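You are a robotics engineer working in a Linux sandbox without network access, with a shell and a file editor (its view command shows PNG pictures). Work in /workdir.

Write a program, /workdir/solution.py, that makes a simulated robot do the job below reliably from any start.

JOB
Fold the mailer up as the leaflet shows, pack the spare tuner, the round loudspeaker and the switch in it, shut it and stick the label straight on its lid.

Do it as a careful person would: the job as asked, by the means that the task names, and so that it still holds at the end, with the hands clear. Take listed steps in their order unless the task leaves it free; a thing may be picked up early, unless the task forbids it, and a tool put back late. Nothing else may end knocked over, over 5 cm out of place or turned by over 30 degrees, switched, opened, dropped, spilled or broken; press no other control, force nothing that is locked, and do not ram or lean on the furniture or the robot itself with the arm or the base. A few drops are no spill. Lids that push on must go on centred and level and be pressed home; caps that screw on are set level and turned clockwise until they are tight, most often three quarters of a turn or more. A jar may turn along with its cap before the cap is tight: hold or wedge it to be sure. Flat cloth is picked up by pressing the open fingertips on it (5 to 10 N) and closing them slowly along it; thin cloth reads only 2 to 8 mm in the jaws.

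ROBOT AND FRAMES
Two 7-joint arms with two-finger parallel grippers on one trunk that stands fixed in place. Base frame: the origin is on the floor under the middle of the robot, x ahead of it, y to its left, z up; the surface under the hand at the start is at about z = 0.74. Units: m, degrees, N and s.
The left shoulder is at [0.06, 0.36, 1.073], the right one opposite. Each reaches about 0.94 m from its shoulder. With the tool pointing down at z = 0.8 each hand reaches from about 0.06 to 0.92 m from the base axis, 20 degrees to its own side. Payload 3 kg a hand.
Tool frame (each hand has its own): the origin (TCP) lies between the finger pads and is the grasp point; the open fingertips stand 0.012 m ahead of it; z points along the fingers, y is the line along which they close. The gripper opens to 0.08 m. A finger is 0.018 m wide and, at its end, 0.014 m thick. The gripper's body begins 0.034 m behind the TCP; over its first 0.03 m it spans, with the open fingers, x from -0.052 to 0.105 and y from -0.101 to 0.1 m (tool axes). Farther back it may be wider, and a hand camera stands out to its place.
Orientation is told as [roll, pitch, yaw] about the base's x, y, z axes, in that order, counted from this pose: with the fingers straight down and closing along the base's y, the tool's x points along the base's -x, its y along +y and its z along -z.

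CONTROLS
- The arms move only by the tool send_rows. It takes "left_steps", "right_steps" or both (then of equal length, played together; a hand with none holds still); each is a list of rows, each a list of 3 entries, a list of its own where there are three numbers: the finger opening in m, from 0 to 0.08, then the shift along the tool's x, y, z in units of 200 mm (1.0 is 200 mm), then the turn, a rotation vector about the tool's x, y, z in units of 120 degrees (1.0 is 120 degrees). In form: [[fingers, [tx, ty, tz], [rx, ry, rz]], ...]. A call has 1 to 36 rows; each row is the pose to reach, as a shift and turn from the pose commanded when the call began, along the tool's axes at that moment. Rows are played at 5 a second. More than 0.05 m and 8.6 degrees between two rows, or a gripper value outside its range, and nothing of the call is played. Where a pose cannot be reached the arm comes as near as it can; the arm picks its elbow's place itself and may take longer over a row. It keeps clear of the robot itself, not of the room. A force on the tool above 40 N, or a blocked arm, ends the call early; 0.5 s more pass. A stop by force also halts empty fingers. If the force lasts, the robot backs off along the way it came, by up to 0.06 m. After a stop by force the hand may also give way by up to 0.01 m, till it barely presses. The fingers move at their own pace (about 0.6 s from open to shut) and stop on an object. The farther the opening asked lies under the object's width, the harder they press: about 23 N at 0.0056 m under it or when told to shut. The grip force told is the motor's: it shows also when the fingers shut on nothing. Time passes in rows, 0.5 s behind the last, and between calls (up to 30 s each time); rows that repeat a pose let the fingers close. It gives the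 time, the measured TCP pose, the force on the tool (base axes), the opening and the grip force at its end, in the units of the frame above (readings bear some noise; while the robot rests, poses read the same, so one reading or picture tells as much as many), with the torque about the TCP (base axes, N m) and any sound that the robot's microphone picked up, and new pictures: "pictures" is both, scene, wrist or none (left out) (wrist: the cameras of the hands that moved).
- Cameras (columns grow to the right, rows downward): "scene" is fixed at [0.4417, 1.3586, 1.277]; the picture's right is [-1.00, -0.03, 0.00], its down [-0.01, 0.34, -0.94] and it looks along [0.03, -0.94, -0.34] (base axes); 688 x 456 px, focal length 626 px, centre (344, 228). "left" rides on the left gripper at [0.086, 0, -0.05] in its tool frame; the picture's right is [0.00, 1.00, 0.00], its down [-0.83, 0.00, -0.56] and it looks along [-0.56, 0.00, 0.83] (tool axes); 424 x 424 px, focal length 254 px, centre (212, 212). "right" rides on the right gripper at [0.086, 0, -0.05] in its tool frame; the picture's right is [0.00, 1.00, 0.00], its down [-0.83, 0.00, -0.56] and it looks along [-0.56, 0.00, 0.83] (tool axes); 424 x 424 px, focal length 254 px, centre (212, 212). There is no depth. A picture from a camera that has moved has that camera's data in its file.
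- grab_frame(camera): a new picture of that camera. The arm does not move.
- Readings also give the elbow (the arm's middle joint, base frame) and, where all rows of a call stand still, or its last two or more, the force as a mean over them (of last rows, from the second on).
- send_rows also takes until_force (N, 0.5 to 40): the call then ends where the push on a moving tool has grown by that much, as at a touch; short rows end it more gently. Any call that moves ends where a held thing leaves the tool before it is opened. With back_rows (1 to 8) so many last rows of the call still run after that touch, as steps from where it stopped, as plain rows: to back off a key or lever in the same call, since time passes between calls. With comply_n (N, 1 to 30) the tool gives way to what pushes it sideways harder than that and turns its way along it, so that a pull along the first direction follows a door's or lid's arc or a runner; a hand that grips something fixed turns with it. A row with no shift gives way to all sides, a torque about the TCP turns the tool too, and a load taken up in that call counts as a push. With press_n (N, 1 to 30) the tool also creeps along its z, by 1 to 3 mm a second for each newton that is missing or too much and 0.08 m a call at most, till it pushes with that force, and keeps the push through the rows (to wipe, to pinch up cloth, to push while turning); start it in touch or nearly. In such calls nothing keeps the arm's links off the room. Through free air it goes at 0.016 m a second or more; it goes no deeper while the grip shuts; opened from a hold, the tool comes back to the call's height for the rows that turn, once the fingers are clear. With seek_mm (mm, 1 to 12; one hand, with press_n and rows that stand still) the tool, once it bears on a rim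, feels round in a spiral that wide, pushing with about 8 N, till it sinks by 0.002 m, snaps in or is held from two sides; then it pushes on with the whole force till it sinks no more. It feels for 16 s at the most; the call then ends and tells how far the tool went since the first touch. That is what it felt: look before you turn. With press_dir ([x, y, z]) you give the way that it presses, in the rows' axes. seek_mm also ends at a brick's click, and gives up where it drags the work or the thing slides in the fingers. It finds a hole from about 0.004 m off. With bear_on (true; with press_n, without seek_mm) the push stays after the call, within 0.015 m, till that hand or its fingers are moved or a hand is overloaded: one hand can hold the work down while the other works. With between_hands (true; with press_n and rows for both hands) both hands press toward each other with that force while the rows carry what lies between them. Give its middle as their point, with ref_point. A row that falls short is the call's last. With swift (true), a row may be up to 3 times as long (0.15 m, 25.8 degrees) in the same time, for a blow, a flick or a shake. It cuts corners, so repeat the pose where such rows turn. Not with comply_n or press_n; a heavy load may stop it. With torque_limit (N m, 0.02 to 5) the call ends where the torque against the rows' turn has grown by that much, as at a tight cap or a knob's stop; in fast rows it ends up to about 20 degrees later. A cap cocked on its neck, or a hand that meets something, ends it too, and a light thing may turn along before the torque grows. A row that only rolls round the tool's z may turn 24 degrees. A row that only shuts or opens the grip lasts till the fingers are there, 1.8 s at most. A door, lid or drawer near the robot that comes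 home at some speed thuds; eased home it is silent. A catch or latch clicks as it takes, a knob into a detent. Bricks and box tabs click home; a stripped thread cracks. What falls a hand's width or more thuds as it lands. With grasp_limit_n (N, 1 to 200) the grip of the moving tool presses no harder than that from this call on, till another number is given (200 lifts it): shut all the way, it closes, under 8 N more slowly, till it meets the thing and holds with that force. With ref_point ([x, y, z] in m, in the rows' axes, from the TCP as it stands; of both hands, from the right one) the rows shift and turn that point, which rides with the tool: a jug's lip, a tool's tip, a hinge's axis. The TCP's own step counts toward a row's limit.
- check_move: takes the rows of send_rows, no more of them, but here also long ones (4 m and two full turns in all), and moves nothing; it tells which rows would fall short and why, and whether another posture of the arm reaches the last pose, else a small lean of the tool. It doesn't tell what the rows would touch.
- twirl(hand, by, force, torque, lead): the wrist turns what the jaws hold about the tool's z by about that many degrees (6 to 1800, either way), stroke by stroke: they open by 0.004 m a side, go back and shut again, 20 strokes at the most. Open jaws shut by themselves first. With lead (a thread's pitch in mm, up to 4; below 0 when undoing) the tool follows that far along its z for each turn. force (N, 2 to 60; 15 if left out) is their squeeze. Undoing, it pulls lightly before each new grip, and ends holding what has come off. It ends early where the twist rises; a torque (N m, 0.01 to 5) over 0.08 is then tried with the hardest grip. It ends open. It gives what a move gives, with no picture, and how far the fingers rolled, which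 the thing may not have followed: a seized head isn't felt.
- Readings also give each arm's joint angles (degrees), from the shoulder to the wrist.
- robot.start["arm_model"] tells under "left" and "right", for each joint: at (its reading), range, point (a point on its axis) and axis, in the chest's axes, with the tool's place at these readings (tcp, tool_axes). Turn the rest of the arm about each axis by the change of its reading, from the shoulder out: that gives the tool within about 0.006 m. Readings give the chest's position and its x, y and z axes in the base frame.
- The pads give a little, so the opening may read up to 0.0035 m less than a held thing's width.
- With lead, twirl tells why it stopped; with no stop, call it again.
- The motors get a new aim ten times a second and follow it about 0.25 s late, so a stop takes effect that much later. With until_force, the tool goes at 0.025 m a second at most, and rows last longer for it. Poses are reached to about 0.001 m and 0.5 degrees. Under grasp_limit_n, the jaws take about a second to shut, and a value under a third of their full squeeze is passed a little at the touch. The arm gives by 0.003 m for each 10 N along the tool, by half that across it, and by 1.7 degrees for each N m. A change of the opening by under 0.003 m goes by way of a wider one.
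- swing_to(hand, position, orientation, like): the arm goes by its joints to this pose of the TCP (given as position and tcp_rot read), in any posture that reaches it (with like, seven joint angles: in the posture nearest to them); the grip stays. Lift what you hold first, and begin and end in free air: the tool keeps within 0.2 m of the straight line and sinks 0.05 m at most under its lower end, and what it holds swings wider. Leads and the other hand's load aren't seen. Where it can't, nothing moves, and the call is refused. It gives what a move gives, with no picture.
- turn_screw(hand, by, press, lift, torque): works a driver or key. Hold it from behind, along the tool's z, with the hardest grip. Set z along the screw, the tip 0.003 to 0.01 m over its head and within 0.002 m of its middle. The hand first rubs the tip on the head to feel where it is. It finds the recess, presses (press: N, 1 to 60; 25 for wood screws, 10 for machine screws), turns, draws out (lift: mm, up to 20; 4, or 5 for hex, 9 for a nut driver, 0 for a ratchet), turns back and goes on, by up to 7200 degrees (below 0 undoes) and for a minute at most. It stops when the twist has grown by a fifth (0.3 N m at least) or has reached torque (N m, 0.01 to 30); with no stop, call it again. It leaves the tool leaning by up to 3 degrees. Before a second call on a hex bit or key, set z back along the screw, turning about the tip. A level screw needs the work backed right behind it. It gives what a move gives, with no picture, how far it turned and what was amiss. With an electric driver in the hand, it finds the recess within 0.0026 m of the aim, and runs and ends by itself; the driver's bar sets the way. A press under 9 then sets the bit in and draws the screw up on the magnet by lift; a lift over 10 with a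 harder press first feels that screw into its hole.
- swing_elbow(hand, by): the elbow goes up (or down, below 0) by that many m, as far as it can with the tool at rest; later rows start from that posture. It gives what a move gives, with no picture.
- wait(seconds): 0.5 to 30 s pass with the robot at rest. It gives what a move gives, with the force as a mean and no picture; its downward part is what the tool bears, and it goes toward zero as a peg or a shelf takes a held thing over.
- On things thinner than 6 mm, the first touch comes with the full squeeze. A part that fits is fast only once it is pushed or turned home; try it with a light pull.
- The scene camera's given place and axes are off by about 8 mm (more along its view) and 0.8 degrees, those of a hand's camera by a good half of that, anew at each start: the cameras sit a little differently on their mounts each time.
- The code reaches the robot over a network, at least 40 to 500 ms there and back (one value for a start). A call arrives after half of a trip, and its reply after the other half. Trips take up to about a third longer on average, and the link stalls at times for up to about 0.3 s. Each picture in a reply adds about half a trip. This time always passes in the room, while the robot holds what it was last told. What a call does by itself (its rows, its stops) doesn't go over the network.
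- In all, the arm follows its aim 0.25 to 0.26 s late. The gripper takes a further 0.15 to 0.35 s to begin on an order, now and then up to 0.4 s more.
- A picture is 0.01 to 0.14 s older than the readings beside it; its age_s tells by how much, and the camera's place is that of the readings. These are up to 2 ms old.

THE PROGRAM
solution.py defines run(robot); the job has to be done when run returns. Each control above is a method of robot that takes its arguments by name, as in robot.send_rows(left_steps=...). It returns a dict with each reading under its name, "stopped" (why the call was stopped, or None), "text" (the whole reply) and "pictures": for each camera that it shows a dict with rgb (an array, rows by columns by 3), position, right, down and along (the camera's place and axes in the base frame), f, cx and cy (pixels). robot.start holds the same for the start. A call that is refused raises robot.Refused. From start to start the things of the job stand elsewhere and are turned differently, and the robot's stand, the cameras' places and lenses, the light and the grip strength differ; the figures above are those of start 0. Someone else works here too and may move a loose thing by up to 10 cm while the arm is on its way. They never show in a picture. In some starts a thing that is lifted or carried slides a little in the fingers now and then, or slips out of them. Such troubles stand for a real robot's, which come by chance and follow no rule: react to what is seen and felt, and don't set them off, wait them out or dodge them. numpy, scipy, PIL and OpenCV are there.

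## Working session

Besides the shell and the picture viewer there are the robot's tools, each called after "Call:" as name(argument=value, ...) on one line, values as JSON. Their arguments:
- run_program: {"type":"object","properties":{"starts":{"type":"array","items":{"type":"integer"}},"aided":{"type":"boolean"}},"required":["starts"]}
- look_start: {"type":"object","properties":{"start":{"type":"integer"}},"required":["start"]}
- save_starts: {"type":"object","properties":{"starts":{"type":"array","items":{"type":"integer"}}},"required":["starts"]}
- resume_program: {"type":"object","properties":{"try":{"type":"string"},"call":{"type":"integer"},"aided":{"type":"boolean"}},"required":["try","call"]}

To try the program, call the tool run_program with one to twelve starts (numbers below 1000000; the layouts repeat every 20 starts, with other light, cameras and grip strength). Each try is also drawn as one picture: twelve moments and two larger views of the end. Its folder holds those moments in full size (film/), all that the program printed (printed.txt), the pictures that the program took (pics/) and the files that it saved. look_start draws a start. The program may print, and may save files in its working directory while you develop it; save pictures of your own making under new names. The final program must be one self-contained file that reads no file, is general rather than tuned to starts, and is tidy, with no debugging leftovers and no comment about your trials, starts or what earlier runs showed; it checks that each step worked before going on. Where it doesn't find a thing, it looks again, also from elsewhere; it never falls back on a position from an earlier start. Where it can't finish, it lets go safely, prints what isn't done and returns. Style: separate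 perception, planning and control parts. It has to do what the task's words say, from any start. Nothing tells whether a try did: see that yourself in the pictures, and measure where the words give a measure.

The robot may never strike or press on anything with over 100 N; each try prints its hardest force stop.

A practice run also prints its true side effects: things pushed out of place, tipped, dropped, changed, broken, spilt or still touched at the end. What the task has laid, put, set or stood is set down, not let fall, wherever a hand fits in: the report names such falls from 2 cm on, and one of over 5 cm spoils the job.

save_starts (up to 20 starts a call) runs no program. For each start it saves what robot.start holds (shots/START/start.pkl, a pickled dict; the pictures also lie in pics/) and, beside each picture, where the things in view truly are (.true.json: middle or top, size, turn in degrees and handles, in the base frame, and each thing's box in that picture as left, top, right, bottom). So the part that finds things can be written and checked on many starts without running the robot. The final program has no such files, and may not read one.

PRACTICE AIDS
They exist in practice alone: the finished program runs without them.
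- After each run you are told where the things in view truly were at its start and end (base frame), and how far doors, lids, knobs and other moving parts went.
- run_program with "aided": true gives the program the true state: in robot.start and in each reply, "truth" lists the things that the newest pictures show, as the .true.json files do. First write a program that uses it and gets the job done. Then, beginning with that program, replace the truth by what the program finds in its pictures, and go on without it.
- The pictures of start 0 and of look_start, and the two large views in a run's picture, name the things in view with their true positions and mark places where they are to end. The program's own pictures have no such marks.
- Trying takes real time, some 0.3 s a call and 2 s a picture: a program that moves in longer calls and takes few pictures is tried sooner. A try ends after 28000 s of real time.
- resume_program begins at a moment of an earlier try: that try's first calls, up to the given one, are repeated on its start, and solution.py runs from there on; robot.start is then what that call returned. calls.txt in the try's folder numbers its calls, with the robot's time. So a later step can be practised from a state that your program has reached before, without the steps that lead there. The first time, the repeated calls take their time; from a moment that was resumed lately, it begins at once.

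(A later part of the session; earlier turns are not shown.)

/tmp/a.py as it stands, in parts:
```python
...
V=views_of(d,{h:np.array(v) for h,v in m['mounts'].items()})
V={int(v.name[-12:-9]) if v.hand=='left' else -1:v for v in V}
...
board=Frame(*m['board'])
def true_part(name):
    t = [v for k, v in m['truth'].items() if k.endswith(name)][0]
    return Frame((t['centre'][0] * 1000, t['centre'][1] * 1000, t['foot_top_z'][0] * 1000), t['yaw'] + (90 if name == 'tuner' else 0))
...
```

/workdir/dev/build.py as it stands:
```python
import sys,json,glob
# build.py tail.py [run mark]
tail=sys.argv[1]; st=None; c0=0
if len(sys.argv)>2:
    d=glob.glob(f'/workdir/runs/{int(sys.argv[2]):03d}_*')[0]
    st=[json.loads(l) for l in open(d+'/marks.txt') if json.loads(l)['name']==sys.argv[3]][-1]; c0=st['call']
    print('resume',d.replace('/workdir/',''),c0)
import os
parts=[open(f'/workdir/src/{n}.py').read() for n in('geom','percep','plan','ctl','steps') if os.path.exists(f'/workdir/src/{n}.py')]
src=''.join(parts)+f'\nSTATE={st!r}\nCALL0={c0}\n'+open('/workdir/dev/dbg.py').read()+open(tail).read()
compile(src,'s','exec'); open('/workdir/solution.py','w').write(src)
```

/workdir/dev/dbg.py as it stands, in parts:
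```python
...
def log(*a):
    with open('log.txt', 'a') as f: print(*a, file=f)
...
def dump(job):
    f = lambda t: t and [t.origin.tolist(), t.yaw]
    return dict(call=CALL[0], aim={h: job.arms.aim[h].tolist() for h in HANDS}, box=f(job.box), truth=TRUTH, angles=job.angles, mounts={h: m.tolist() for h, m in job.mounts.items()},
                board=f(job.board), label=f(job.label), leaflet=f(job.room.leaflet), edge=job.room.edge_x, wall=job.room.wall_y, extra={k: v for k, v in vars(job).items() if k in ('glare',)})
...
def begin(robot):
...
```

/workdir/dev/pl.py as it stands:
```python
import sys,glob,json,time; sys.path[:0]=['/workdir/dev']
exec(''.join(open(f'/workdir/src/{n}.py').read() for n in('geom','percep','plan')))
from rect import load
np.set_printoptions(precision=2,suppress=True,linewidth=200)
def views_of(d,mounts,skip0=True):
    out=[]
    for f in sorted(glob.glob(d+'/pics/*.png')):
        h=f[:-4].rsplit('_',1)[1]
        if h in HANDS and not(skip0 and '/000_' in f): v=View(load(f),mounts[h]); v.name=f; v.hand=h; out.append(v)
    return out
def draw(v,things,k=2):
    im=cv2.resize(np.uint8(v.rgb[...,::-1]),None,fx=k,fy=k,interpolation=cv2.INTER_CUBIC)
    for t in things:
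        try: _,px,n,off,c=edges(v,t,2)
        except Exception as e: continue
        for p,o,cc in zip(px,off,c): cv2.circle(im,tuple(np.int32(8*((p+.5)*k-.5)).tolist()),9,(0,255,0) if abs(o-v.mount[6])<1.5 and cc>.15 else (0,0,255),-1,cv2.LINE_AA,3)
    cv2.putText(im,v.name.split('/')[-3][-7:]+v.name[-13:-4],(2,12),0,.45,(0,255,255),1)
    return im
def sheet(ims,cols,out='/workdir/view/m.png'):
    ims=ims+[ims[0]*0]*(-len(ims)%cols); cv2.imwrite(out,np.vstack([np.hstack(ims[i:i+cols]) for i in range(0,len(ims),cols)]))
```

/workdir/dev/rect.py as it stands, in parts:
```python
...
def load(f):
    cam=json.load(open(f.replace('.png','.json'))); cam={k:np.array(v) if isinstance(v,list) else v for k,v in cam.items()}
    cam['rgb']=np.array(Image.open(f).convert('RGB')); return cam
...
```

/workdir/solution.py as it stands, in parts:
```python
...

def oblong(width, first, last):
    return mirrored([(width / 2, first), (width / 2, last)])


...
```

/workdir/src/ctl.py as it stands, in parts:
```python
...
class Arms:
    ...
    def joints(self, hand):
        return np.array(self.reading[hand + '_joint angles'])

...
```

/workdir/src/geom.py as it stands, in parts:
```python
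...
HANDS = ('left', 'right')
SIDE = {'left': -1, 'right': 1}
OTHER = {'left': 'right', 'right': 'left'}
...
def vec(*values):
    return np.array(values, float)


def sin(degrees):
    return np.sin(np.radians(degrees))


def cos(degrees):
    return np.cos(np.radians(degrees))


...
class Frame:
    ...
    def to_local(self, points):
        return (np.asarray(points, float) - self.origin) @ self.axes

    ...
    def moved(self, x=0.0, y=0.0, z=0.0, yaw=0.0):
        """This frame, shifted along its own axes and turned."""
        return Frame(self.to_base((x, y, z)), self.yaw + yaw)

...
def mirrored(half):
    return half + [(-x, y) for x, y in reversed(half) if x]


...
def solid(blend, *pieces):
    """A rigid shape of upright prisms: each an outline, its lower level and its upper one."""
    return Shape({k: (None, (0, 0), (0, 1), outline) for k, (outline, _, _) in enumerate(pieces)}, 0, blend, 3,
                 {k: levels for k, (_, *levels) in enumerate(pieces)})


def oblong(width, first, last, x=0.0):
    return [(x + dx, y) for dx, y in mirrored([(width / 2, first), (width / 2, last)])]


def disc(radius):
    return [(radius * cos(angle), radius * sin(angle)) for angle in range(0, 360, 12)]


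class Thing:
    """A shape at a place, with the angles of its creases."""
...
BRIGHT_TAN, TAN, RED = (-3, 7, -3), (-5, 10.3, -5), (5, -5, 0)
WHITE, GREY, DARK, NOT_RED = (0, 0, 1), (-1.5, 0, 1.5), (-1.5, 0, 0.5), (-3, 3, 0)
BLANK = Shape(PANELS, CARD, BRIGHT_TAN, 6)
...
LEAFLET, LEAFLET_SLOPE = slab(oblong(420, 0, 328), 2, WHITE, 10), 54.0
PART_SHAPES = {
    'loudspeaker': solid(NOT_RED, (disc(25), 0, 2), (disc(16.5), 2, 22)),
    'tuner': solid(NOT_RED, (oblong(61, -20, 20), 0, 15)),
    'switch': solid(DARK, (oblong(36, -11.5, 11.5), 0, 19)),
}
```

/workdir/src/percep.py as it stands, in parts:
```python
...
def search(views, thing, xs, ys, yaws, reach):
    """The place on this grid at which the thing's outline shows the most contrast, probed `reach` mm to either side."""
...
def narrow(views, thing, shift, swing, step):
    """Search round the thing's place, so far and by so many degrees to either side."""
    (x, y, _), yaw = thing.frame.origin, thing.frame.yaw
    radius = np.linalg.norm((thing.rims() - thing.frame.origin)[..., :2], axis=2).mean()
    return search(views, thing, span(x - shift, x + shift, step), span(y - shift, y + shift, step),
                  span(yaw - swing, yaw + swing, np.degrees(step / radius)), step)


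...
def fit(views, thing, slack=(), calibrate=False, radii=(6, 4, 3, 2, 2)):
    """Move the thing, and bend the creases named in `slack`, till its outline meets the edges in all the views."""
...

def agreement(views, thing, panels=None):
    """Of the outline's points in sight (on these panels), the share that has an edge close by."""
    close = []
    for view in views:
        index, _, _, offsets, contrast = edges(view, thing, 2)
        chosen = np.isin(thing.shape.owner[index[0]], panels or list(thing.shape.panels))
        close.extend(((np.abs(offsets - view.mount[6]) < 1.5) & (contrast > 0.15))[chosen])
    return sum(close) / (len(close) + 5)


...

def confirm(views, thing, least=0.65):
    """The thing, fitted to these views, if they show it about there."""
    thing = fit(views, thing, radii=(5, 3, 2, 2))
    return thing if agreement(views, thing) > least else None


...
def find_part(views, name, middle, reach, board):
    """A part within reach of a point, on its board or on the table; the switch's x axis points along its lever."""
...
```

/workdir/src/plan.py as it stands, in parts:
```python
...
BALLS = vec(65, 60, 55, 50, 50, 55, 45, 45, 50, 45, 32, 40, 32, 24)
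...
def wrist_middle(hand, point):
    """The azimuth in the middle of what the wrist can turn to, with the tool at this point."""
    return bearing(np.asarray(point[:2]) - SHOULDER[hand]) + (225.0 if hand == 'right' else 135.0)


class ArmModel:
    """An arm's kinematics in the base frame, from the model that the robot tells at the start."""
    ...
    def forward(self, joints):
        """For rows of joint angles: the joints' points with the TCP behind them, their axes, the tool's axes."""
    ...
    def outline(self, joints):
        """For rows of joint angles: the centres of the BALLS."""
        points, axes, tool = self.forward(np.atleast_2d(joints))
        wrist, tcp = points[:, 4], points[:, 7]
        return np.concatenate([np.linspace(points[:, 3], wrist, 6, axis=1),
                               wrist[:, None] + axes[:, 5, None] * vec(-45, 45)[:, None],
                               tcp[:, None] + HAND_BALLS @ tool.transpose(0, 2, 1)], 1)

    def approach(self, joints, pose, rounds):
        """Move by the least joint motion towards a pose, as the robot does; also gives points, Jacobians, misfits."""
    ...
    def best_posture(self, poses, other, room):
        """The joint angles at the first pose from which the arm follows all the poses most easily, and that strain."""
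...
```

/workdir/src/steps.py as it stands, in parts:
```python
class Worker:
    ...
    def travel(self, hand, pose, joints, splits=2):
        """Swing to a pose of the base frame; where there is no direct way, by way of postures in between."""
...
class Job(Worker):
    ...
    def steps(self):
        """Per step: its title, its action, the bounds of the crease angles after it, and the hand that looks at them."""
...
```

```bash
cd /workdir && python - <<'E'
s=open('src/geom.py').read()
i=s.index('PART_SHAPES = {')
s=s[:i]+'''PART_SHAPES = {
    'loudspeaker': solid(DULL, (disc(24), 0, 2), (disc(15.5), 2, 22)),
    'tuner': solid(DULL, (oblong(59.5, -19.5, 19.5), 0, 15)),
    'switch': solid(DULL, (oblong(34.5, -10.7, 10.7), 0, 19)),
}
'''
s=s.replace("WHITE, GREY, DARK, NOT_RED = (0, 0, 1), (-1.5, 0, 1.5), (-1.5, 0, 0.5), (-3, 3, 0)","WHITE, GREY, DULL = (0, 0, 1), (-1.5, 0, 1.5), (-4, 3.3, 0.4)")
s=s.replace('''def oblong(width, first, last, x=0.0):
    return [(x + dx, y) for dx, y in mirrored([(width / 2, first), (width / 2, last)])]''','''def oblong(width, first, last):
    return mirrored([(width / 2, first), (width / 2, last)])''')
open('src/geom.py','w').write(s)
s=open('src/percep.py').read()
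s=s.replace('''def agreement(views, thing, panels=None):''','''def agreement(views, thing, panels=None, tolerance=1.5):''')
s=s.replace("(np.abs(offsets - view.mount[6]) < 1.5)","(np.abs(offsets - view.mount[6]) < tolerance)")
s=s.replace("return thing if agreement(views, thing) > least else None","return thing if agreement(views, thing, tolerance=3) > least else None")
s=s.replace("def confirm(views, thing, least=0.65):","def confirm(views, thing, least=0.7):")
open('src/percep.py','w').write(s)
E
cat >> /tmp/a.py <<'E'
print()
for vs in ((381,385),(389,392),(396,),(385,)):
    views=[V[k] for k in vs]; s=''
    for n,sh in PART_SHAPES.items():
        s+=' | '+n[:3]
        for o,dx in (('loudspeaker',0),('tuner',-5),('switch',-9)):
            p=Thing(sh,true_part(o).moved(dx))
            if o!=n: p=narrow(views,p,20,90,3)
            p=fit(views,p,radii=(5,3,2,2)); s+=' %.2f'%agreement(views,p,tolerance=3)
        p=find_part(views,n,board.origin,330 if vs[0]==389 else 130,board); s+=' '+str(p and true_part(n).to_local(p.frame.origin)[:2].round())
    print(vs,s)
E
python /tmp/a.py | tail -4
```

```text
(381, 385)  | lou 0.87 0.52 0.48 [1. 0.] | tun 0.48 0.93 0.39 [-6.  1.] | swi 0.65 0.58 0.94 [-9.  0.]
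(389, 392)  | lou 0.81 0.66 0.53 [ 2. -1.] | tun 0.47 0.90 0.44 [-7. -1.] | swi 0.83 0.56 0.93 [-8. -2.]
(396,)  | lou 0.82 0.32 0.45 [ 1. -0.] | tun 0.27 0.79 0.37 None | swi 0.51 0.51 0.88 [-10.   0.]
(385,)  | lou 0.88 0.46 0.49 [1. 0.] | tun 0.45 0.90 0.38 [-5.  1.] | swi 0.65 0.44 0.88 [-9.  0.]
```

```bash
cd /workdir && grep -h "check \|out of reach" runs/06[012]*/log.txt | cut -c1-330 | sort | uniq -c | sort -rn | head -8
cat > dev/t3.py <<'E'
CHEAT = False
def run(robot):
    job = begin(robot); A = job.arms; rng = np.random.default_rng(int(abs(A.aim['left'][1]) * 100)); job.room.wall_y = -600
    out = open('cal.txt', 'w')
    for k in range(16):
        mid = vec(rng.uniform(380, 560), rng.uniform(-120, 120), 0); ang = rng.uniform(20, 160)
        try:
            for h in HANDS:
                p = np.r_[420, -SIDE[h] * 400, 1150, wrist_middle(h, (420, -SIDE[h] * 400)), 0, 0, 80]
                job.travel(h, p, job.best_posture(h, [p])[0])
            for h in HANDS:
                for _ in range(20):
                    pt = mid - SIDE[h] * 185 * vec(cos(ang), sin(ang), 0) + (0, 0, rng.uniform(1030, 1130))
                    p = np.r_[pt, rng.uniform(0, 360), rng.uniform(-20, 25), rng.uniform(-12, 12), 40]
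                    q, s = job.best_posture(h, [p])
                    if s < 3: break
                job.travel(h, p, q)
        except Trouble as e:
            log(e); continue
        for h in HANDS:
            for j in range(5):
                goal = A.aim[h].copy(); goal[:3] = A.aim[OTHER[h]][:3] + rng.uniform(-1, 1, 3) * (170, 120, 200); goal[3] += rng.uniform(-25, 25)
                rows = np.linspace(A.aim[h], goal, 37)[1:]
                r = robot.check_move(**{h + '_steps': A.steps(h, rows)})
                print(json.dumps(dict(h=h, q={x: A.joints(x).tolist() for x in HANDS}, rows=rows.tolist(), text=r['text'], model=robot.start['arm_model'], cp=robot.start['chest position'], ca=robot.start['chest axes'])), file=out, flush=True)
E
python dev/build.py dev/t3.py
```

```text
      3 TROUBLE left hand out of reach, approached as far as the arm can
      2 TROUBLE right hand out of reach, approached as far as the arm can
      1   # 86 right hand out of reach, approached as far as the arm can: row 19 (row 19: the arm would meet the other arm; short by 0.01 m and 0.0 degrees)
      1   # 65 left hand out of reach, approached as far as the arm can: row 1 (row 1: the arm would meet the other arm; short by 0.017 m and 0.0 degrees)
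      1   # 48 left hand out of reach, approached as far as the arm can: row 1 (row 1: the arm would meet the other arm; short by 0.017 m and 0.0 degrees)
      1   # 31 left hand out of reach, approached as far as the arm can: row 1 (row 1: the arm would meet the other arm; short by 0.017 m and 0.0 degrees)
      1   # 211 right hand out of reach, approached as far as the arm can: row 1 (row 1: the arm can't take that pose from this posture; short by 0.0 m and 4.0 degrees)
```

Call:
run_program(starts=[10,3,6], aided=true)

```text
start 10: the program ran to its end; ended at 249 s after 224 calls; force stops 0; side effects: none; picture: runs/063_start10/film.png
truly, at the start (base frame, m): mailer middle [0.482, -0.186, 0.741], turned -10.0 degrees; spare tuner middle [0.616, 0.339, 0.753], turned 98.0 degrees; mailer inside top [0.482, -0.182, 0.743], turned -10.0 degrees; round loudspeaker middle [0.631, 0.26, 0.757], turned 8.0 degrees; switch middle [0.643, 0.181, 0.755], turned 8.0 degrees; label middle [0.456, -0.449, 0.815], turned -75.0 degrees; mailer right front ear middle [0.578, -0.285, 0.741], turned to -0.0 degrees (shut 90.0, open 0.0); mailer right outer wall middle [0.601, -0.208, 0.741], turned to -0.0 degrees (shut 90.0, open 0.0); mailer right wall top middle [0.631, -0.214, 0.741], turned to 0.0 degrees (shut 90.0, open 0.0); mailer front wall middle [0.467, -0.265, 0.741], turned to 0.0 degrees (shut 90.0, open 0.0); mailer right inner wall middle [0.661, -0.219, 0.741], turned to 0.0 degrees (shut 90.0, open 0.0); label feeder middle [0.504, -0.437, 0.777], turned -75.0 degrees; mailer right back ear middle [0.607, -0.128, 0.741], turned to 0.0 degrees (shut 90.0, open 0.0); mailer back wall middle [0.496, -0.106, 0.741], turned to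 -0.0 degrees (shut 90.0, open 0.0); order board middle [0.631, 0.26, 0.743], turned 8.0 degrees; mailer left front ear middle [0.356, -0.244, 0.741], turned to -0.0 degrees (shut 90.0, open 0.0)
truly, at the end (base frame, m): mailer middle [0.482, -0.186, 0.741], turned -10.0 degrees; spare tuner middle [0.616, 0.339, 0.753], turned 98.0 degrees; mailer inside top [0.482, -0.182, 0.743], turned -10.0 degrees; round loudspeaker middle [0.631, 0.26, 0.757], turned 8.0 degrees; switch middle [0.643, 0.181, 0.755], turned 8.0 degrees; label middle [0.456, -0.449, 0.815], turned -75.0 degrees; order board middle [0.631, 0.26, 0.743], turned 8.0 degrees; mailer left lid wing middle [0.411, -0.009, 0.741], turned to 0.0 degrees (shut 90.0, open 0.0); mailer left back ear middle [0.385, -0.087, 0.741], turned to 0.0 degrees (shut 90.0, open 0.0); mailer lid middle [0.511, -0.028, 0.741], turned to -0.0 degrees (shut 90.0, open 0.0); mailer back wall middle [0.496, -0.106, 0.741], turned to -0.0 degrees (shut 90.0, open 0.0); mailer tuck flap middle [0.525, 0.046, 0.741], turned to -0.0 degrees (shut 90.0, open 0.0); mailer left outer wall middle [0.363, -0.164, 0.741], turned to -0.0 degrees (shut 90.0, open 0.0); mailer left wall top middle [0.332, -0.158, 0.741], turned to -0.0 degrees (shut 90.0, open 0.0); mailer left inner wall middle [0.302, -0.153, 0.741], turned to -0.0 degrees (shut 90.0, open 0.0); mailer right lid wing middle [0.611, -0.046, 0.741], turned to 0.0 degrees (shut 90.0, open 0.0)
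truly, parts that move: mailer right front ear turns from 90 (shut) to 0 (open) degrees: -0 at the start, -0 to -0 on the way, -0 at the end; mailer right outer wall turns from 90 (shut) to 0 (open) degrees: -0 at the start, -0 to -0 on the way, -0 at the end; mailer right wall top turns from 90 (shut) to 0 (open) degrees: 0 at the start, 0 to 0 on the way, 0 at the end; mailer front wall turns from 90 (shut) to 0 (open) degrees: 0 at the start, 0 to 0 on the way, 0 at the end; mailer right inner wall turns from 90 (shut) to 0 (open) degrees: 0 at the start, 0 to 0 on the way, 0 at the end; mailer right back ear turns from 90 (shut) to 0 (open) degrees: 0 at the start, 0 to 0 on the way, 0 at the end; mailer back wall turns from 90 (shut) to 0 (open) degrees: -0 at the start, -0 to -0 on the way, -0 at the end; mailer left front ear turns from 90 (shut) to 0 (open) degrees: -0 at the start, -0 to -0 on the way, -0 at the end

start 3: the program ran to its end; ended at 229 s after 224 calls; force stops 0; side effects: none; picture: runs/063_start3/film.png
truly, at the start (base frame, m): mailer middle [0.407, -0.033, 0.742], turned -119.0 degrees; spare tuner middle [0.458, 0.212, 0.753], turned -71.0 degrees; mailer inside top [0.411, -0.035, 0.743], turned -119.0 degrees; round loudspeaker middle [0.429, 0.287, 0.757], turned -161.0 degrees; switch middle [0.402, 0.362, 0.755], turned -161.0 degrees; label middle [0.396, -0.409, 0.815], turned -117.0 degrees; order board middle [0.429, 0.287, 0.743], turned -161.0 degrees; mailer right lid wing middle [0.5, -0.2, 0.742], turned to 0.0 degrees (shut 90.0, open 0.0); mailer lid middle [0.548, -0.11, 0.742], turned to -0.0 degrees (shut 90.0, open 0.0); mailer tuck flap middle [0.615, -0.146, 0.742], turned to 0.0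 degrees (shut 90.0, open 0.0); mailer right back ear middle [0.423, -0.171, 0.742], turned to -0.0 degrees (shut 90.0, open 0.0); mailer leaflet middle [0.768, -0.146, 0.873], turned -99.0 degrees; mailer left inner wall middle [0.495, 0.127, 0.742], turned to 0.0 degrees (shut 90.0, open 0.0); mailer back wall middle [0.479, -0.072, 0.742], turned to -0.0 degrees (shut 90.0, open 0.0); mailer left wall top middle [0.48, 0.1, 0.742], turned to 0.0 degrees (shut 90.0, open 0.0); mailer left lid wing middle [0.598, -0.021, 0.742], turned to 0.0 degrees (shut 90.0, open 0.0)
truly, at the end (base frame, m): mailer middle [0.407, -0.033, 0.742], turned -119.0 degrees; spare tuner middle [0.458, 0.212, 0.753], turned -71.0 degrees; mailer inside top [0.411, -0.035, 0.743], turned -119.0 degrees; round loudspeaker middle [0.429, 0.287, 0.757], turned -161.0 degrees; switch middle [0.402, 0.362, 0.755], turned -161.0 degrees; label middle [0.396, -0.409, 0.815], turned -117.0 degrees; mailer right front ear middle [0.283, -0.094, 0.742], turned to -0.0 degrees (shut 90.0, open 0.0); mailer right outer wall middle [0.349, -0.139, 0.742], turned to -0.0 degrees (shut 90.0, open 0.0); mailer right wall top middle [0.335, -0.166, 0.742], turned to 0.0 degrees (shut 90.0, open 0.0); mailer right inner wall middle [0.32, -0.193, 0.742], turned to 0.0 degrees (shut 90.0, open 0.0); mailer front wall middle [0.337, 0.006, 0.742], turned to 0.0 degrees (shut 90.0, open 0.0); mailer right back ear middle [0.423, -0.171, 0.742], turned to -0.0 degrees (shut 90.0, open 0.0); mailer left inner wall middle [0.495, 0.127, 0.742], turned to 0.0 degrees (shut 90.0, open 0.0); mailer back wall middle [0.479, -0.072, 0.742], turned to -0.0 degrees (shut 90.0, open 0.0); mailer left wall top middle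 [0.48, 0.1, 0.742], turned to 0.0 degrees (shut 90.0, open 0.0); mailer left outer wall middle [0.465, 0.073, 0.742], turned to -0.0 degrees (shut 90.0, open 0.0)
truly, parts that move: mailer right lid wing turns from 90 (shut) to 0 (open) degrees: 0 at the start, 0 to 0 on the way, 0 at the end; mailer lid turns from 90 (shut) to 0 (open) degrees: -0 at the start, -0 to -0 on the way, -0 at the end; mailer tuck flap turns from 90 (shut) to 0 (open) degrees: 0 at the start, 0 to 0 on the way, 0 at the end; mailer right back ear turns from 90 (shut) to 0 (open) degrees: -0 at the start, -0 to -0 on the way, -0 at the end; mailer left inner wall turns from 90 (shut) to 0 (open) degrees: 0 at the start, 0 to 0 on the way, 0 at the end; mailer back wall turns from 90 (shut) to 0 (open) degrees: -0 at the start, -0 to -0 on the way, -0 at the end; mailer left wall top turns from 90 (shut) to 0 (open) degrees: 0 at the start, 0 to 0 on the way, 0 at the end; mailer left lid wing turns from 90 (shut) to 0 (open) degrees: 0 at the start, 0 to 0 on the way, 0 at the end

start 6: the program ran to its end; ended at 207 s after 224 calls; force stops 0; side effects: none; picture: runs/063_start6/film.png
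truly, at the start (base frame, m): mailer middle [0.381, -0.037, 0.741], turned -117.0 degrees; spare tuner middle [0.29, 0.207, 0.753], turned -135.0 degrees; mailer inside top [0.384, -0.039, 0.743], turned -117.0 degrees; round loudspeaker middle [0.344, 0.266, 0.757], turned 135.0 degrees; switch middle [0.4, 0.323, 0.755], turned 135.0 degrees; label middle [0.424, -0.388, 0.815], turned -81.0 degrees; mailer left inner wall middle [0.464, 0.125, 0.741], turned to 0.0 degrees (shut 90.0, open 0.0); mailer leaflet middle [0.733, -0.047, 0.873], turned -79.0 degrees; mailer tuck flap middle [0.591, -0.144, 0.741], turned to -0.0 degrees (shut 90.0, open 0.0); order board middle [0.344, 0.266, 0.743], turned 135.0 degrees; mailer left wall top middle [0.45, 0.098, 0.741], turned to 0.0 degrees (shut 90.0, open 0.0); mailer right lid wing middle [0.478, -0.201, 0.741], turned to 0.0 degrees (shut 90.0, open 0.0); mailer lid middle [0.523, -0.11, 0.741], turned to -0.0 degrees (shut 90.0, open 0.0); mailer left outer wall middle [0.436, 0.071, 0.741], turned to -0.0 degrees (shut 90.0, open 0.0); label feeder middle [0.474, -0.38, 0.777], turned -81.0 degrees; mailer left front ear middle [0.361, 0.1, 0.741], turned to -0.0 degrees (shut 90.0, open 0.0)
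truly, at the end (base frame, m): mailer middle [0.381, -0.037, 0.741], turned -117.0 degrees; spare tuner middle [0.29, 0.207, 0.753], turned -135.0 degrees; mailer inside top [0.384, -0.039, 0.743], turned -117.0 degrees; round loudspeaker middle [0.344, 0.266, 0.757], turned 135.0 degrees; switch middle [0.4, 0.323, 0.755], turned 135.0 degrees; label middle [0.424, -0.388, 0.815], turned -81.0 degrees; mailer back wall middle [0.453, -0.074, 0.741], turned to -0.0 degrees (shut 90.0, open 0.0); mailer lid middle [0.523, -0.11, 0.741], turned to -0.0 degrees (shut 90.0, open 0.0); mailer left back ear middle [0.503, 0.028, 0.741], turned to 0.0 degrees (shut 90.0, open 0.0); mailer left lid wing middle [0.571, -0.02, 0.741], turned to 0.0 degrees (shut 90.0, open 0.0); mailer right back ear middle [0.4, -0.174, 0.741], turned to 0.0 degrees (shut 90.0, open 0.0); mailer right lid wing middle [0.478, -0.201, 0.741], turned to 0.0 degrees (shut 90.0, open 0.0); mailer left outer wall middle [0.436, 0.071, 0.741], turned to -0.0 degrees (shut 90.0, open 0.0); mailer tuck flap middle [0.591, -0.144, 0.741], turned to -0.0 degrees (shut 90.0, open 0.0); mailer leaflet middle [0.733, -0.047, 0.873], turned -79.0 degrees; mailer right outer wall middle [0.325, -0.144, 0.741], turned to -0.0 degrees (shut 90.0, open 0.0)
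truly, parts that move: mailer left inner wall turns from 90 (shut) to 0 (open) degrees: 0 at the start, 0 to 0 on the way, 0 at the end; mailer tuck flap turns from 90 (shut) to 0 (open) degrees: -0 at the start, -0 to -0 on the way, -0 at the end; mailer left wall top turns from 90 (shut) to 0 (open) degrees: 0 at the start, 0 to 0 on the way, 0 at the end; mailer right lid wing turns from 90 (shut) to 0 (open) degrees: 0 at the start, 0 to 0 on the way, 0 at the end; mailer lid turns from 90 (shut) to 0 (open) degrees: -0 at the start, -0 to -0 on the way, -0 at the end; mailer left outer wall turns from 90 (shut) to 0 (open) degrees: -0 at the start, -0 to -0 on the way, -0 at the end; mailer left front ear turns from 90 (shut) to 0 (open) degrees: -0 at the start, -0 to -0 on the way, -0 at the end; mailer left lid wing turns from 90 (shut) to 0 (open) degrees: 0 at the start, 0 to 0 on the way, 0 at the end
```

```bash
cd /workdir; cat runs/063*/log.txt | cut -c1-200 | head; cat runs/063*/cal.txt | python -c "
import sys,json,re,collections
L=[json.loads(l) for l in sys.stdin]; print(len(L))
for t,n in collections.Counter(re.sub(r'[-\d.]+','N',l['text'])[:330] for l in L).most_common(8): print(n,t)
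print(L[0]['text'])"
```

```text
480
42 every row is in reach
12 right hand would fall short: row N, N, N, N, N, N, N, N, N, N, N, N, N, N, N, N (row N: the arm would meet the other arm; short by N m and N degrees; no clear posture reaches the last pose from here)
12 right hand would fall short: row N, N, N, N, N, N, N, N, N, N, N, N, N, N, N, N, N, N, N, N, N (row N: the arm would meet the other arm; short by N m and N degrees; no clear posture reaches the last pose from here)
10 right hand would fall short: row N, N, N, N, N, N, N, N, N, N, N, N, N, N, N, N, N, N, N (row N: the arm would meet the other arm; short by N m and N degrees; no clear posture reaches the last pose from here)
10 left hand would fall short: row N, N, N, N, N, N, N, N, N, N, N, N (row N: the arm would meet the other arm; short by N m and N degrees; no clear posture reaches the last pose from here; it does with the tool turned by [N, N, N] degrees about the base axes)
10 left hand would fall short: row N, N, N, N, N, N, N, N, N, N, N, N, N, N, N, N, N, N (row N: the arm would meet the other arm; short by N m and N degrees; no clear posture reaches the last pose from here)
9 left hand would fall short: row N, N, N, N, N, N, N, N, N, N, N, N, N, N, N, N, N (row N: the arm would meet the other arm; short by N m and N degrees; no clear posture reaches the last pose from here)
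9 left hand would fall short: row N, N, N, N, N, N, N, N, N, N, N, N, N, N, N (row N: the arm would meet the other arm; short by N m and N degrees; no clear posture reaches the last pose from here)
left hand would fall short: row 17, 18, 19, 20, 21, 22, 23, 24, 25, 26, 27, 28, 29, 30, 31, 32, 33, 34, 35, 36 (row 17: the arm would meet the other arm; short by 0.009 m and 0.0 degrees; no clear posture reaches the last pose from here)cat: 'runs/063*/log.txt': No such file or directory
```

```bash
cd /workdir && cat > dev/cal.py <<'E'
exec(open('/workdir/dev/pl.py').read())
import pickle
D=[]
for f in sorted(glob.glob('/workdir/runs/063*/cal.txt')):
    for l in open(f):
        L=json.loads(l); st={'arm_model':L['model'],'chest position':L['cp'],'chest axes':L['ca']}
        M={h:ArmModel(st,h) for h in HANDS}; h=L['h']; rows=np.array(L['rows']); q=np.array(L['q'][h])[None]
        m=re.search(r'\(row (\d+): ([^;]*); short by ([\d.]+)',L['text'])
        if not m or 'other arm' not in m[2]: continue
        n=int(m[1]); step=np.linalg.norm(rows[1,:3]-rows[0,:3]); t=n-1-1000*float(m[3])/step
        if t<1: continue
        for r in rows[:int(t)+1]: q=M[h].approach(q,r,3)[0]
        q=M[h].approach(q,rows[0]+(rows[1]-rows[0])*t,4)[0]
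        if np.minimum(q-M[h].limits[:,0],M[h].limits[:,1]-q).min()<2: continue
        D.append((M[h].forward(q),M[OTHER[h]].forward(np.array(L['q'][OTHER[h]])[None]),M[h].outline(q[0])[0],M[OTHER[h]].outline(np.array(L['q'][OTHER[h]]))[0]))
pickle.dump(D,open('/tmp/cal.pkl','wb'))
A=np.array([d[2] for d in D]); B=np.array([d[3] for d in D]); dist=np.linalg.norm(A[:,:,None]-B[:,None],axis=3)
def gaps(r): return (dist-r-r[:,None]).min((1,2))
print(len(D),np.percentile(gaps(BALLS),[0,5,25,50,75,95,100]))
r=optimize.least_squares(lambda r:np.r_[gaps(r),(r-BALLS)/8],BALLS+10,loss='soft_l1',f_scale=5).x
print(r.round(),np.percentile(gaps(r),[0,5,25,50,75,95,100]))
k=(dist-r-r[:,None]).reshape(len(D),-1).argmin(1); print(np.bincount(np.r_[k//14,k%14],minlength=14))
p,a,t=D[0][0]; print((p[0]-p[0,7])@t[0]); print(np.linalg.norm(np.diff(p[0],axis=0),axis=1))
E
python dev/cal.py
```

```text
400 [-56.15 -27.96  -3.87   8.13  34.72  53.62  67.26]
[ 65.  60.  55. 102.  50.  55.  71.  77.  55.  50.  26.  12.  26.  16.] [-66.72 -33.52 -10.49   0.52   8.64  22.91  49.32]
[  0   0   0  19   0   0 132 155 241  84  89   3  56  21]
[[-410.44 -516.11  -12.59]
 [-410.44 -516.11  -12.59]
 [-330.2  -441.51 -309.  ]
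 [-284.17 -379.1  -280.8 ]
 [ -52.02  -71.05 -207.01]
 [ -52.02  -71.05 -207.01]
 [  -0.01   -0.01 -100.  ]
 [   0.      0.      0.  ]]
[  0.   316.01  82.52 392.72   0.   138.58 100.  ]
```

```bash
cd /workdir && cat > dev/cal2.py <<'E'
import pickle,numpy as np
from scipy import optimize
np.set_printoptions(precision=0,suppress=True,linewidth=200)
D=pickle.load(open('/tmp/cal.pkl','rb'))
def frames(k):
    P=np.array([d[k][0][0] for d in D]); A=np.array([d[k][1][0] for d in D]); T=np.array([d[k][2][0] for d in D])
    f5=np.stack([A[:,4],A[:,5],np.cross(A[:,4],A[:,5])],2); f6=np.stack([A[:,6],A[:,5],np.cross(A[:,6],A[:,5])],2)
    return [(P[:,4],f5),(P[:,4],f6),(P[:,7],T)]
F=[frames(0),frames(1)]
P,A,T=D[0][0]; print(100*F[0][0][1][0].T@(P[0,3]-P[0,4])/100, F[0][1][1][0].T@(P[0,7]-P[0,4]), F[1][0][1][0].T@(D[0][1][0][0,3]-D[0][1][0][0,4]))
def run(init):
    own=[b[0] for b in init]; x0=np.array([b[1:] for b in init],float)
    def gaps(x):
        x=x.reshape(-1,4); C=[np.stack([f[o][0]+f[o][1]@b[:3] for o,b in zip(own,x)],1) for f in F]
        return (np.linalg.norm(C[0][:,:,None]-C[1][:,None],axis=3)-x[:,3]-x[:,3,None]).reshape(len(D),-1)
    x=x0.ravel()
    for soft in (10,4,1):
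        x=optimize.least_squares(lambda x:np.r_[-soft*np.log(np.exp(-gaps(x)/soft).sum(1)),(x-x0.ravel())/6],x,loss='soft_l1',f_scale=4).x
    g=gaps(x); k=g.argmin(1); n=len(own)
    print(np.percentile(g.min(1),[0,5,25,50,75,95,100])); print(np.c_[own,x.reshape(-1,4),np.bincount(np.r_[k//n,k%n],minlength=n)].tolist().__repr__().replace('.0,',',') if 0 else np.c_[own,x.reshape(-1,4),np.bincount(np.r_[k//n,k%n],minlength=n)])
for s in (1,-1):
  run([(0,-260,0,0,65),(0,-180,s*30,0,60),(0,-90,s*70,0,45),(0,0,s*70,0,60),(0,0,0,0,65),(1,0,0,s*88,60),(1,-40,0,s*88,55),(2,0,0,-207,60),(2,0,0,-140,55),(2,0,-72,-66,35),(2,0,72,-66,35),(2,0,0,-70,40),(2,87,0,-52,24)])
E
python dev/cal2.py
```

```text
[384.  -5.  82.] [-207.   -0.  -88.] [-384.   -2.  -82.]
[-40. -18.  -4.   0.   4.  15.  33.]
[[   0. -198.   35.  -59.    9.   29.]
 [   0. -150.   53.    6.   14.   10.]
 [   0.  -43.   99.  -19.   27.   50.]
 [   0.   24.  120.    1.   14.   68.]
 [   0.    4. -113.   -2.   23.   79.]
 [   1.   20. -100.   84.   19.   17.]
 [   1.  -90.   46.   96.   14.   23.]
 [   2.    1.   -1. -211.   49.  234.]
 [   2.  -54.   -6. -117.   11.   45.]
 [   2.    1.  -91.  -99.   23.  100.]
 [   2.  -25.   93. -115.   20.   56.]
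 [   2.  -52.    1.  -52.   18.   34.]
 [   2.   82.   -7.  -65.   28.   55.]]
[-55. -16.  -5.  -0.   4.  17.  40.]
[[   0. -221.  -16.   25.   15.   36.]
 [   0. -188.  -53.  -56.    6.   42.]
 [   0. -106.  -96.   -9.    8.   51.]
 [   0.   37. -107.   -9.   34.   63.]
 [   0.  -41.  105.   16.   33.   93.]
 [   1.  -34.   -6.  -96.   38.   46.]
 [   1.  -84.  -41.  -23.   33.   24.]
 [   2.    0.   -2. -263.   40.  157.]
 [   2.  -25.   -7. -173.   28.   74.]
 [   2.    7. -156.  -70.   15.   61.]
 [   2.  -15.   98.  -97.   16.   50.]
 [   2.  -44.   -5.  -86.   21.   56.]
 [   2.  103.   24.  -20.   28.   47.]]
```

```bash
cd /workdir && python - <<'E'
s=open('dev/cal2.py').read()
s=s.replace('''    f5=np.stack([A[:,4],A[:,5],np.cross(A[:,4],A[:,5])],2); f6=np.stack([A[:,6],A[:,5],np.cross(A[:,6],A[:,5])],2)
''','''    z=T[:,:,2]; r=(P[:,7]-207*z-P[:,4])/88; y=np.cross(z,r); x=A[:,4]*np.sign(((P[:,4]-P[:,3])*A[:,4]).sum(1))[:,None]
    f5=np.stack([x,y,np.cross(x,y)],2); f6=np.stack([z,y,r],2)
''')
i=s.index('for s in (1,-1)')
s=s[:i]+'''for s in (1,-1):
  run([(0,-260,0,0,65),(0,-160,s*50,0,50),(0,-80,s*70,0,45),(0,0,s*70,0,60),(0,0,0,0,65),(1,0,0,88,55),(1,-40,0,88,55),(2,0,0,-140,50),(2,0,-72,-66,35),(2,0,72,-66,35),(2,0,0,-70,40),(2,87,0,-52,24)])
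'''
open('dev/cal2.py','w').write(s)
E
python dev/cal2.py
```

```text
[-384.    5.   82.] [207.  -0.  88.] [-384.    2.   82.]
[-42. -15.  -5.   0.   5.  16.  38.]
[[   0. -186. -110.   63.   48.   16.]
 [   0. -125.   44.   -0.   55.    4.]
 [   0.  -21.  114.   20.   19.   57.]
 [   0.   47.  107.   25.   10.   49.]
 [   0.   -1.  -98.   23.   35.  105.]
 [   1.  -34.  -29.  113.   19.   67.]
 [   1.  -44.   34.  120.    4.   37.]
 [   2.    1.   -4. -166.   49.  186.]
 [   2.    5.  -84.  -89.   26.  128.]
 [   2.   -7.   79.  -91.   25.   78.]
 [   2.  -51.   -2.  -48.   15.   40.]
 [   2.   90.    2.  -54.   22.   33.]]
[-41. -16.  -5.  -0.   5.  16.  39.]
[[   0. -260.    0.    0.   65.    0.]
 [   0. -113.  -99.   36.   17.   15.]
 [   0.  -51.  -63.  -13.   55.   52.]
 [   0.   23. -117.   12.   14.   67.]
 [   0.  -23.  134.   -2.   21.   91.]
 [   1.   32.   47.  146.    1.   51.]
 [   1.  -46.    7.  117.   20.   87.]
 [   2.   -2.   -4. -166.   43.  148.]
 [   2.    7.  -89.  -85.   27.  126.]
 [   2.   -6.   85.  -99.   26.   81.]
 [   2.  -54.    2.  -46.   15.   37.]
 [   2.   88.   -2.  -70.   24.   45.]]
```

```bash
cd /workdir && cat > /tmp/c.py <<'E'
exec(open('/workdir/dev/cal2.py').read().split('def run')[0])
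def ev(init):
    own=[b[0] for b in init]; x=np.array([b[1:] for b in init],float)
    C=[np.stack([f[o][0]+f[o][1]@b[:3] for o,b in zip(own,x)],1) for f in F]
    g=(np.linalg.norm(C[0][:,:,None]-C[1][:,None],axis=3)-x[:,3]-x[:,3,None]).reshape(len(D),-1).min(1); print(np.percentile(g,[0,5,25,50,75,95,100]),g.std())
fore=[(0,-384*t,0,82*t,r) for t,r in zip((1,.8,.6,.4,.2,0),(65,60,55,50,50,55))]
for w,r in((45,45),(70,55),(80,55),(90,45),(100,35),(100,25),(110,25)):
  for r7 in (50,58):
    print(w,r,r7,end=' '); ev(fore+[(0,0,w,0,r),(0,0,-w,0,r),(2,0,0,-207,r7),(2,0,0,-150,48),(2,0,-82,-88,28),(2,0,82,-88,28),(2,0,0,-70,40),(2,87,0,-58,24)])
E
python /tmp/c.py
```

```text
[-384.    5.   82.] [207.  -0.  88.] [-384.    2.   82.]
45 45 50 [-56. -27.  -6.   5.  31.  51.  64.] 24.15928551315037
45 45 58 [-56. -27.  -9.   1.  28.  45.  64.] 23.417685437164145
70 55 50 [-71. -36. -12.  -1.   7.  27.  48.] 18.208444978128117
70 55 58 [-74. -41. -14.  -5.   3.  20.  40.] 17.250311447814028
80 55 50 [-78. -42. -16.  -5.   2.  19.  43.] 17.88643705664607
80 55 58 [-80. -45. -18. -10.  -2.  14.  35.] 16.952217303028338
90 45 50 [-77. -37. -13.  -4.   5.  22.  48.] 17.66049635776606
90 45 58 [-77. -42. -15.  -8.  -0.  17.  40.] 16.799914233015983
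100 35 50 [-74. -34. -10.  -2.   7.  26.  54.] 17.661141301577445
100 35 58 [-74. -36. -14.  -6.   1.  22.  46.] 16.86491803024015
100 25 50 [-64. -29.  -7.   3.  12.  32.  59.] 19.011453555932697
100 25 58 [-64. -31. -11.  -2.   8.  28.  51.] 18.07361921227935
110 25 50 [-63. -31.  -8.  -0.   9.  28.  59.] 17.93723396989975
110 25 58 [-63. -31. -13.  -5.   4.  26.  51.] 17.102820487891606
```

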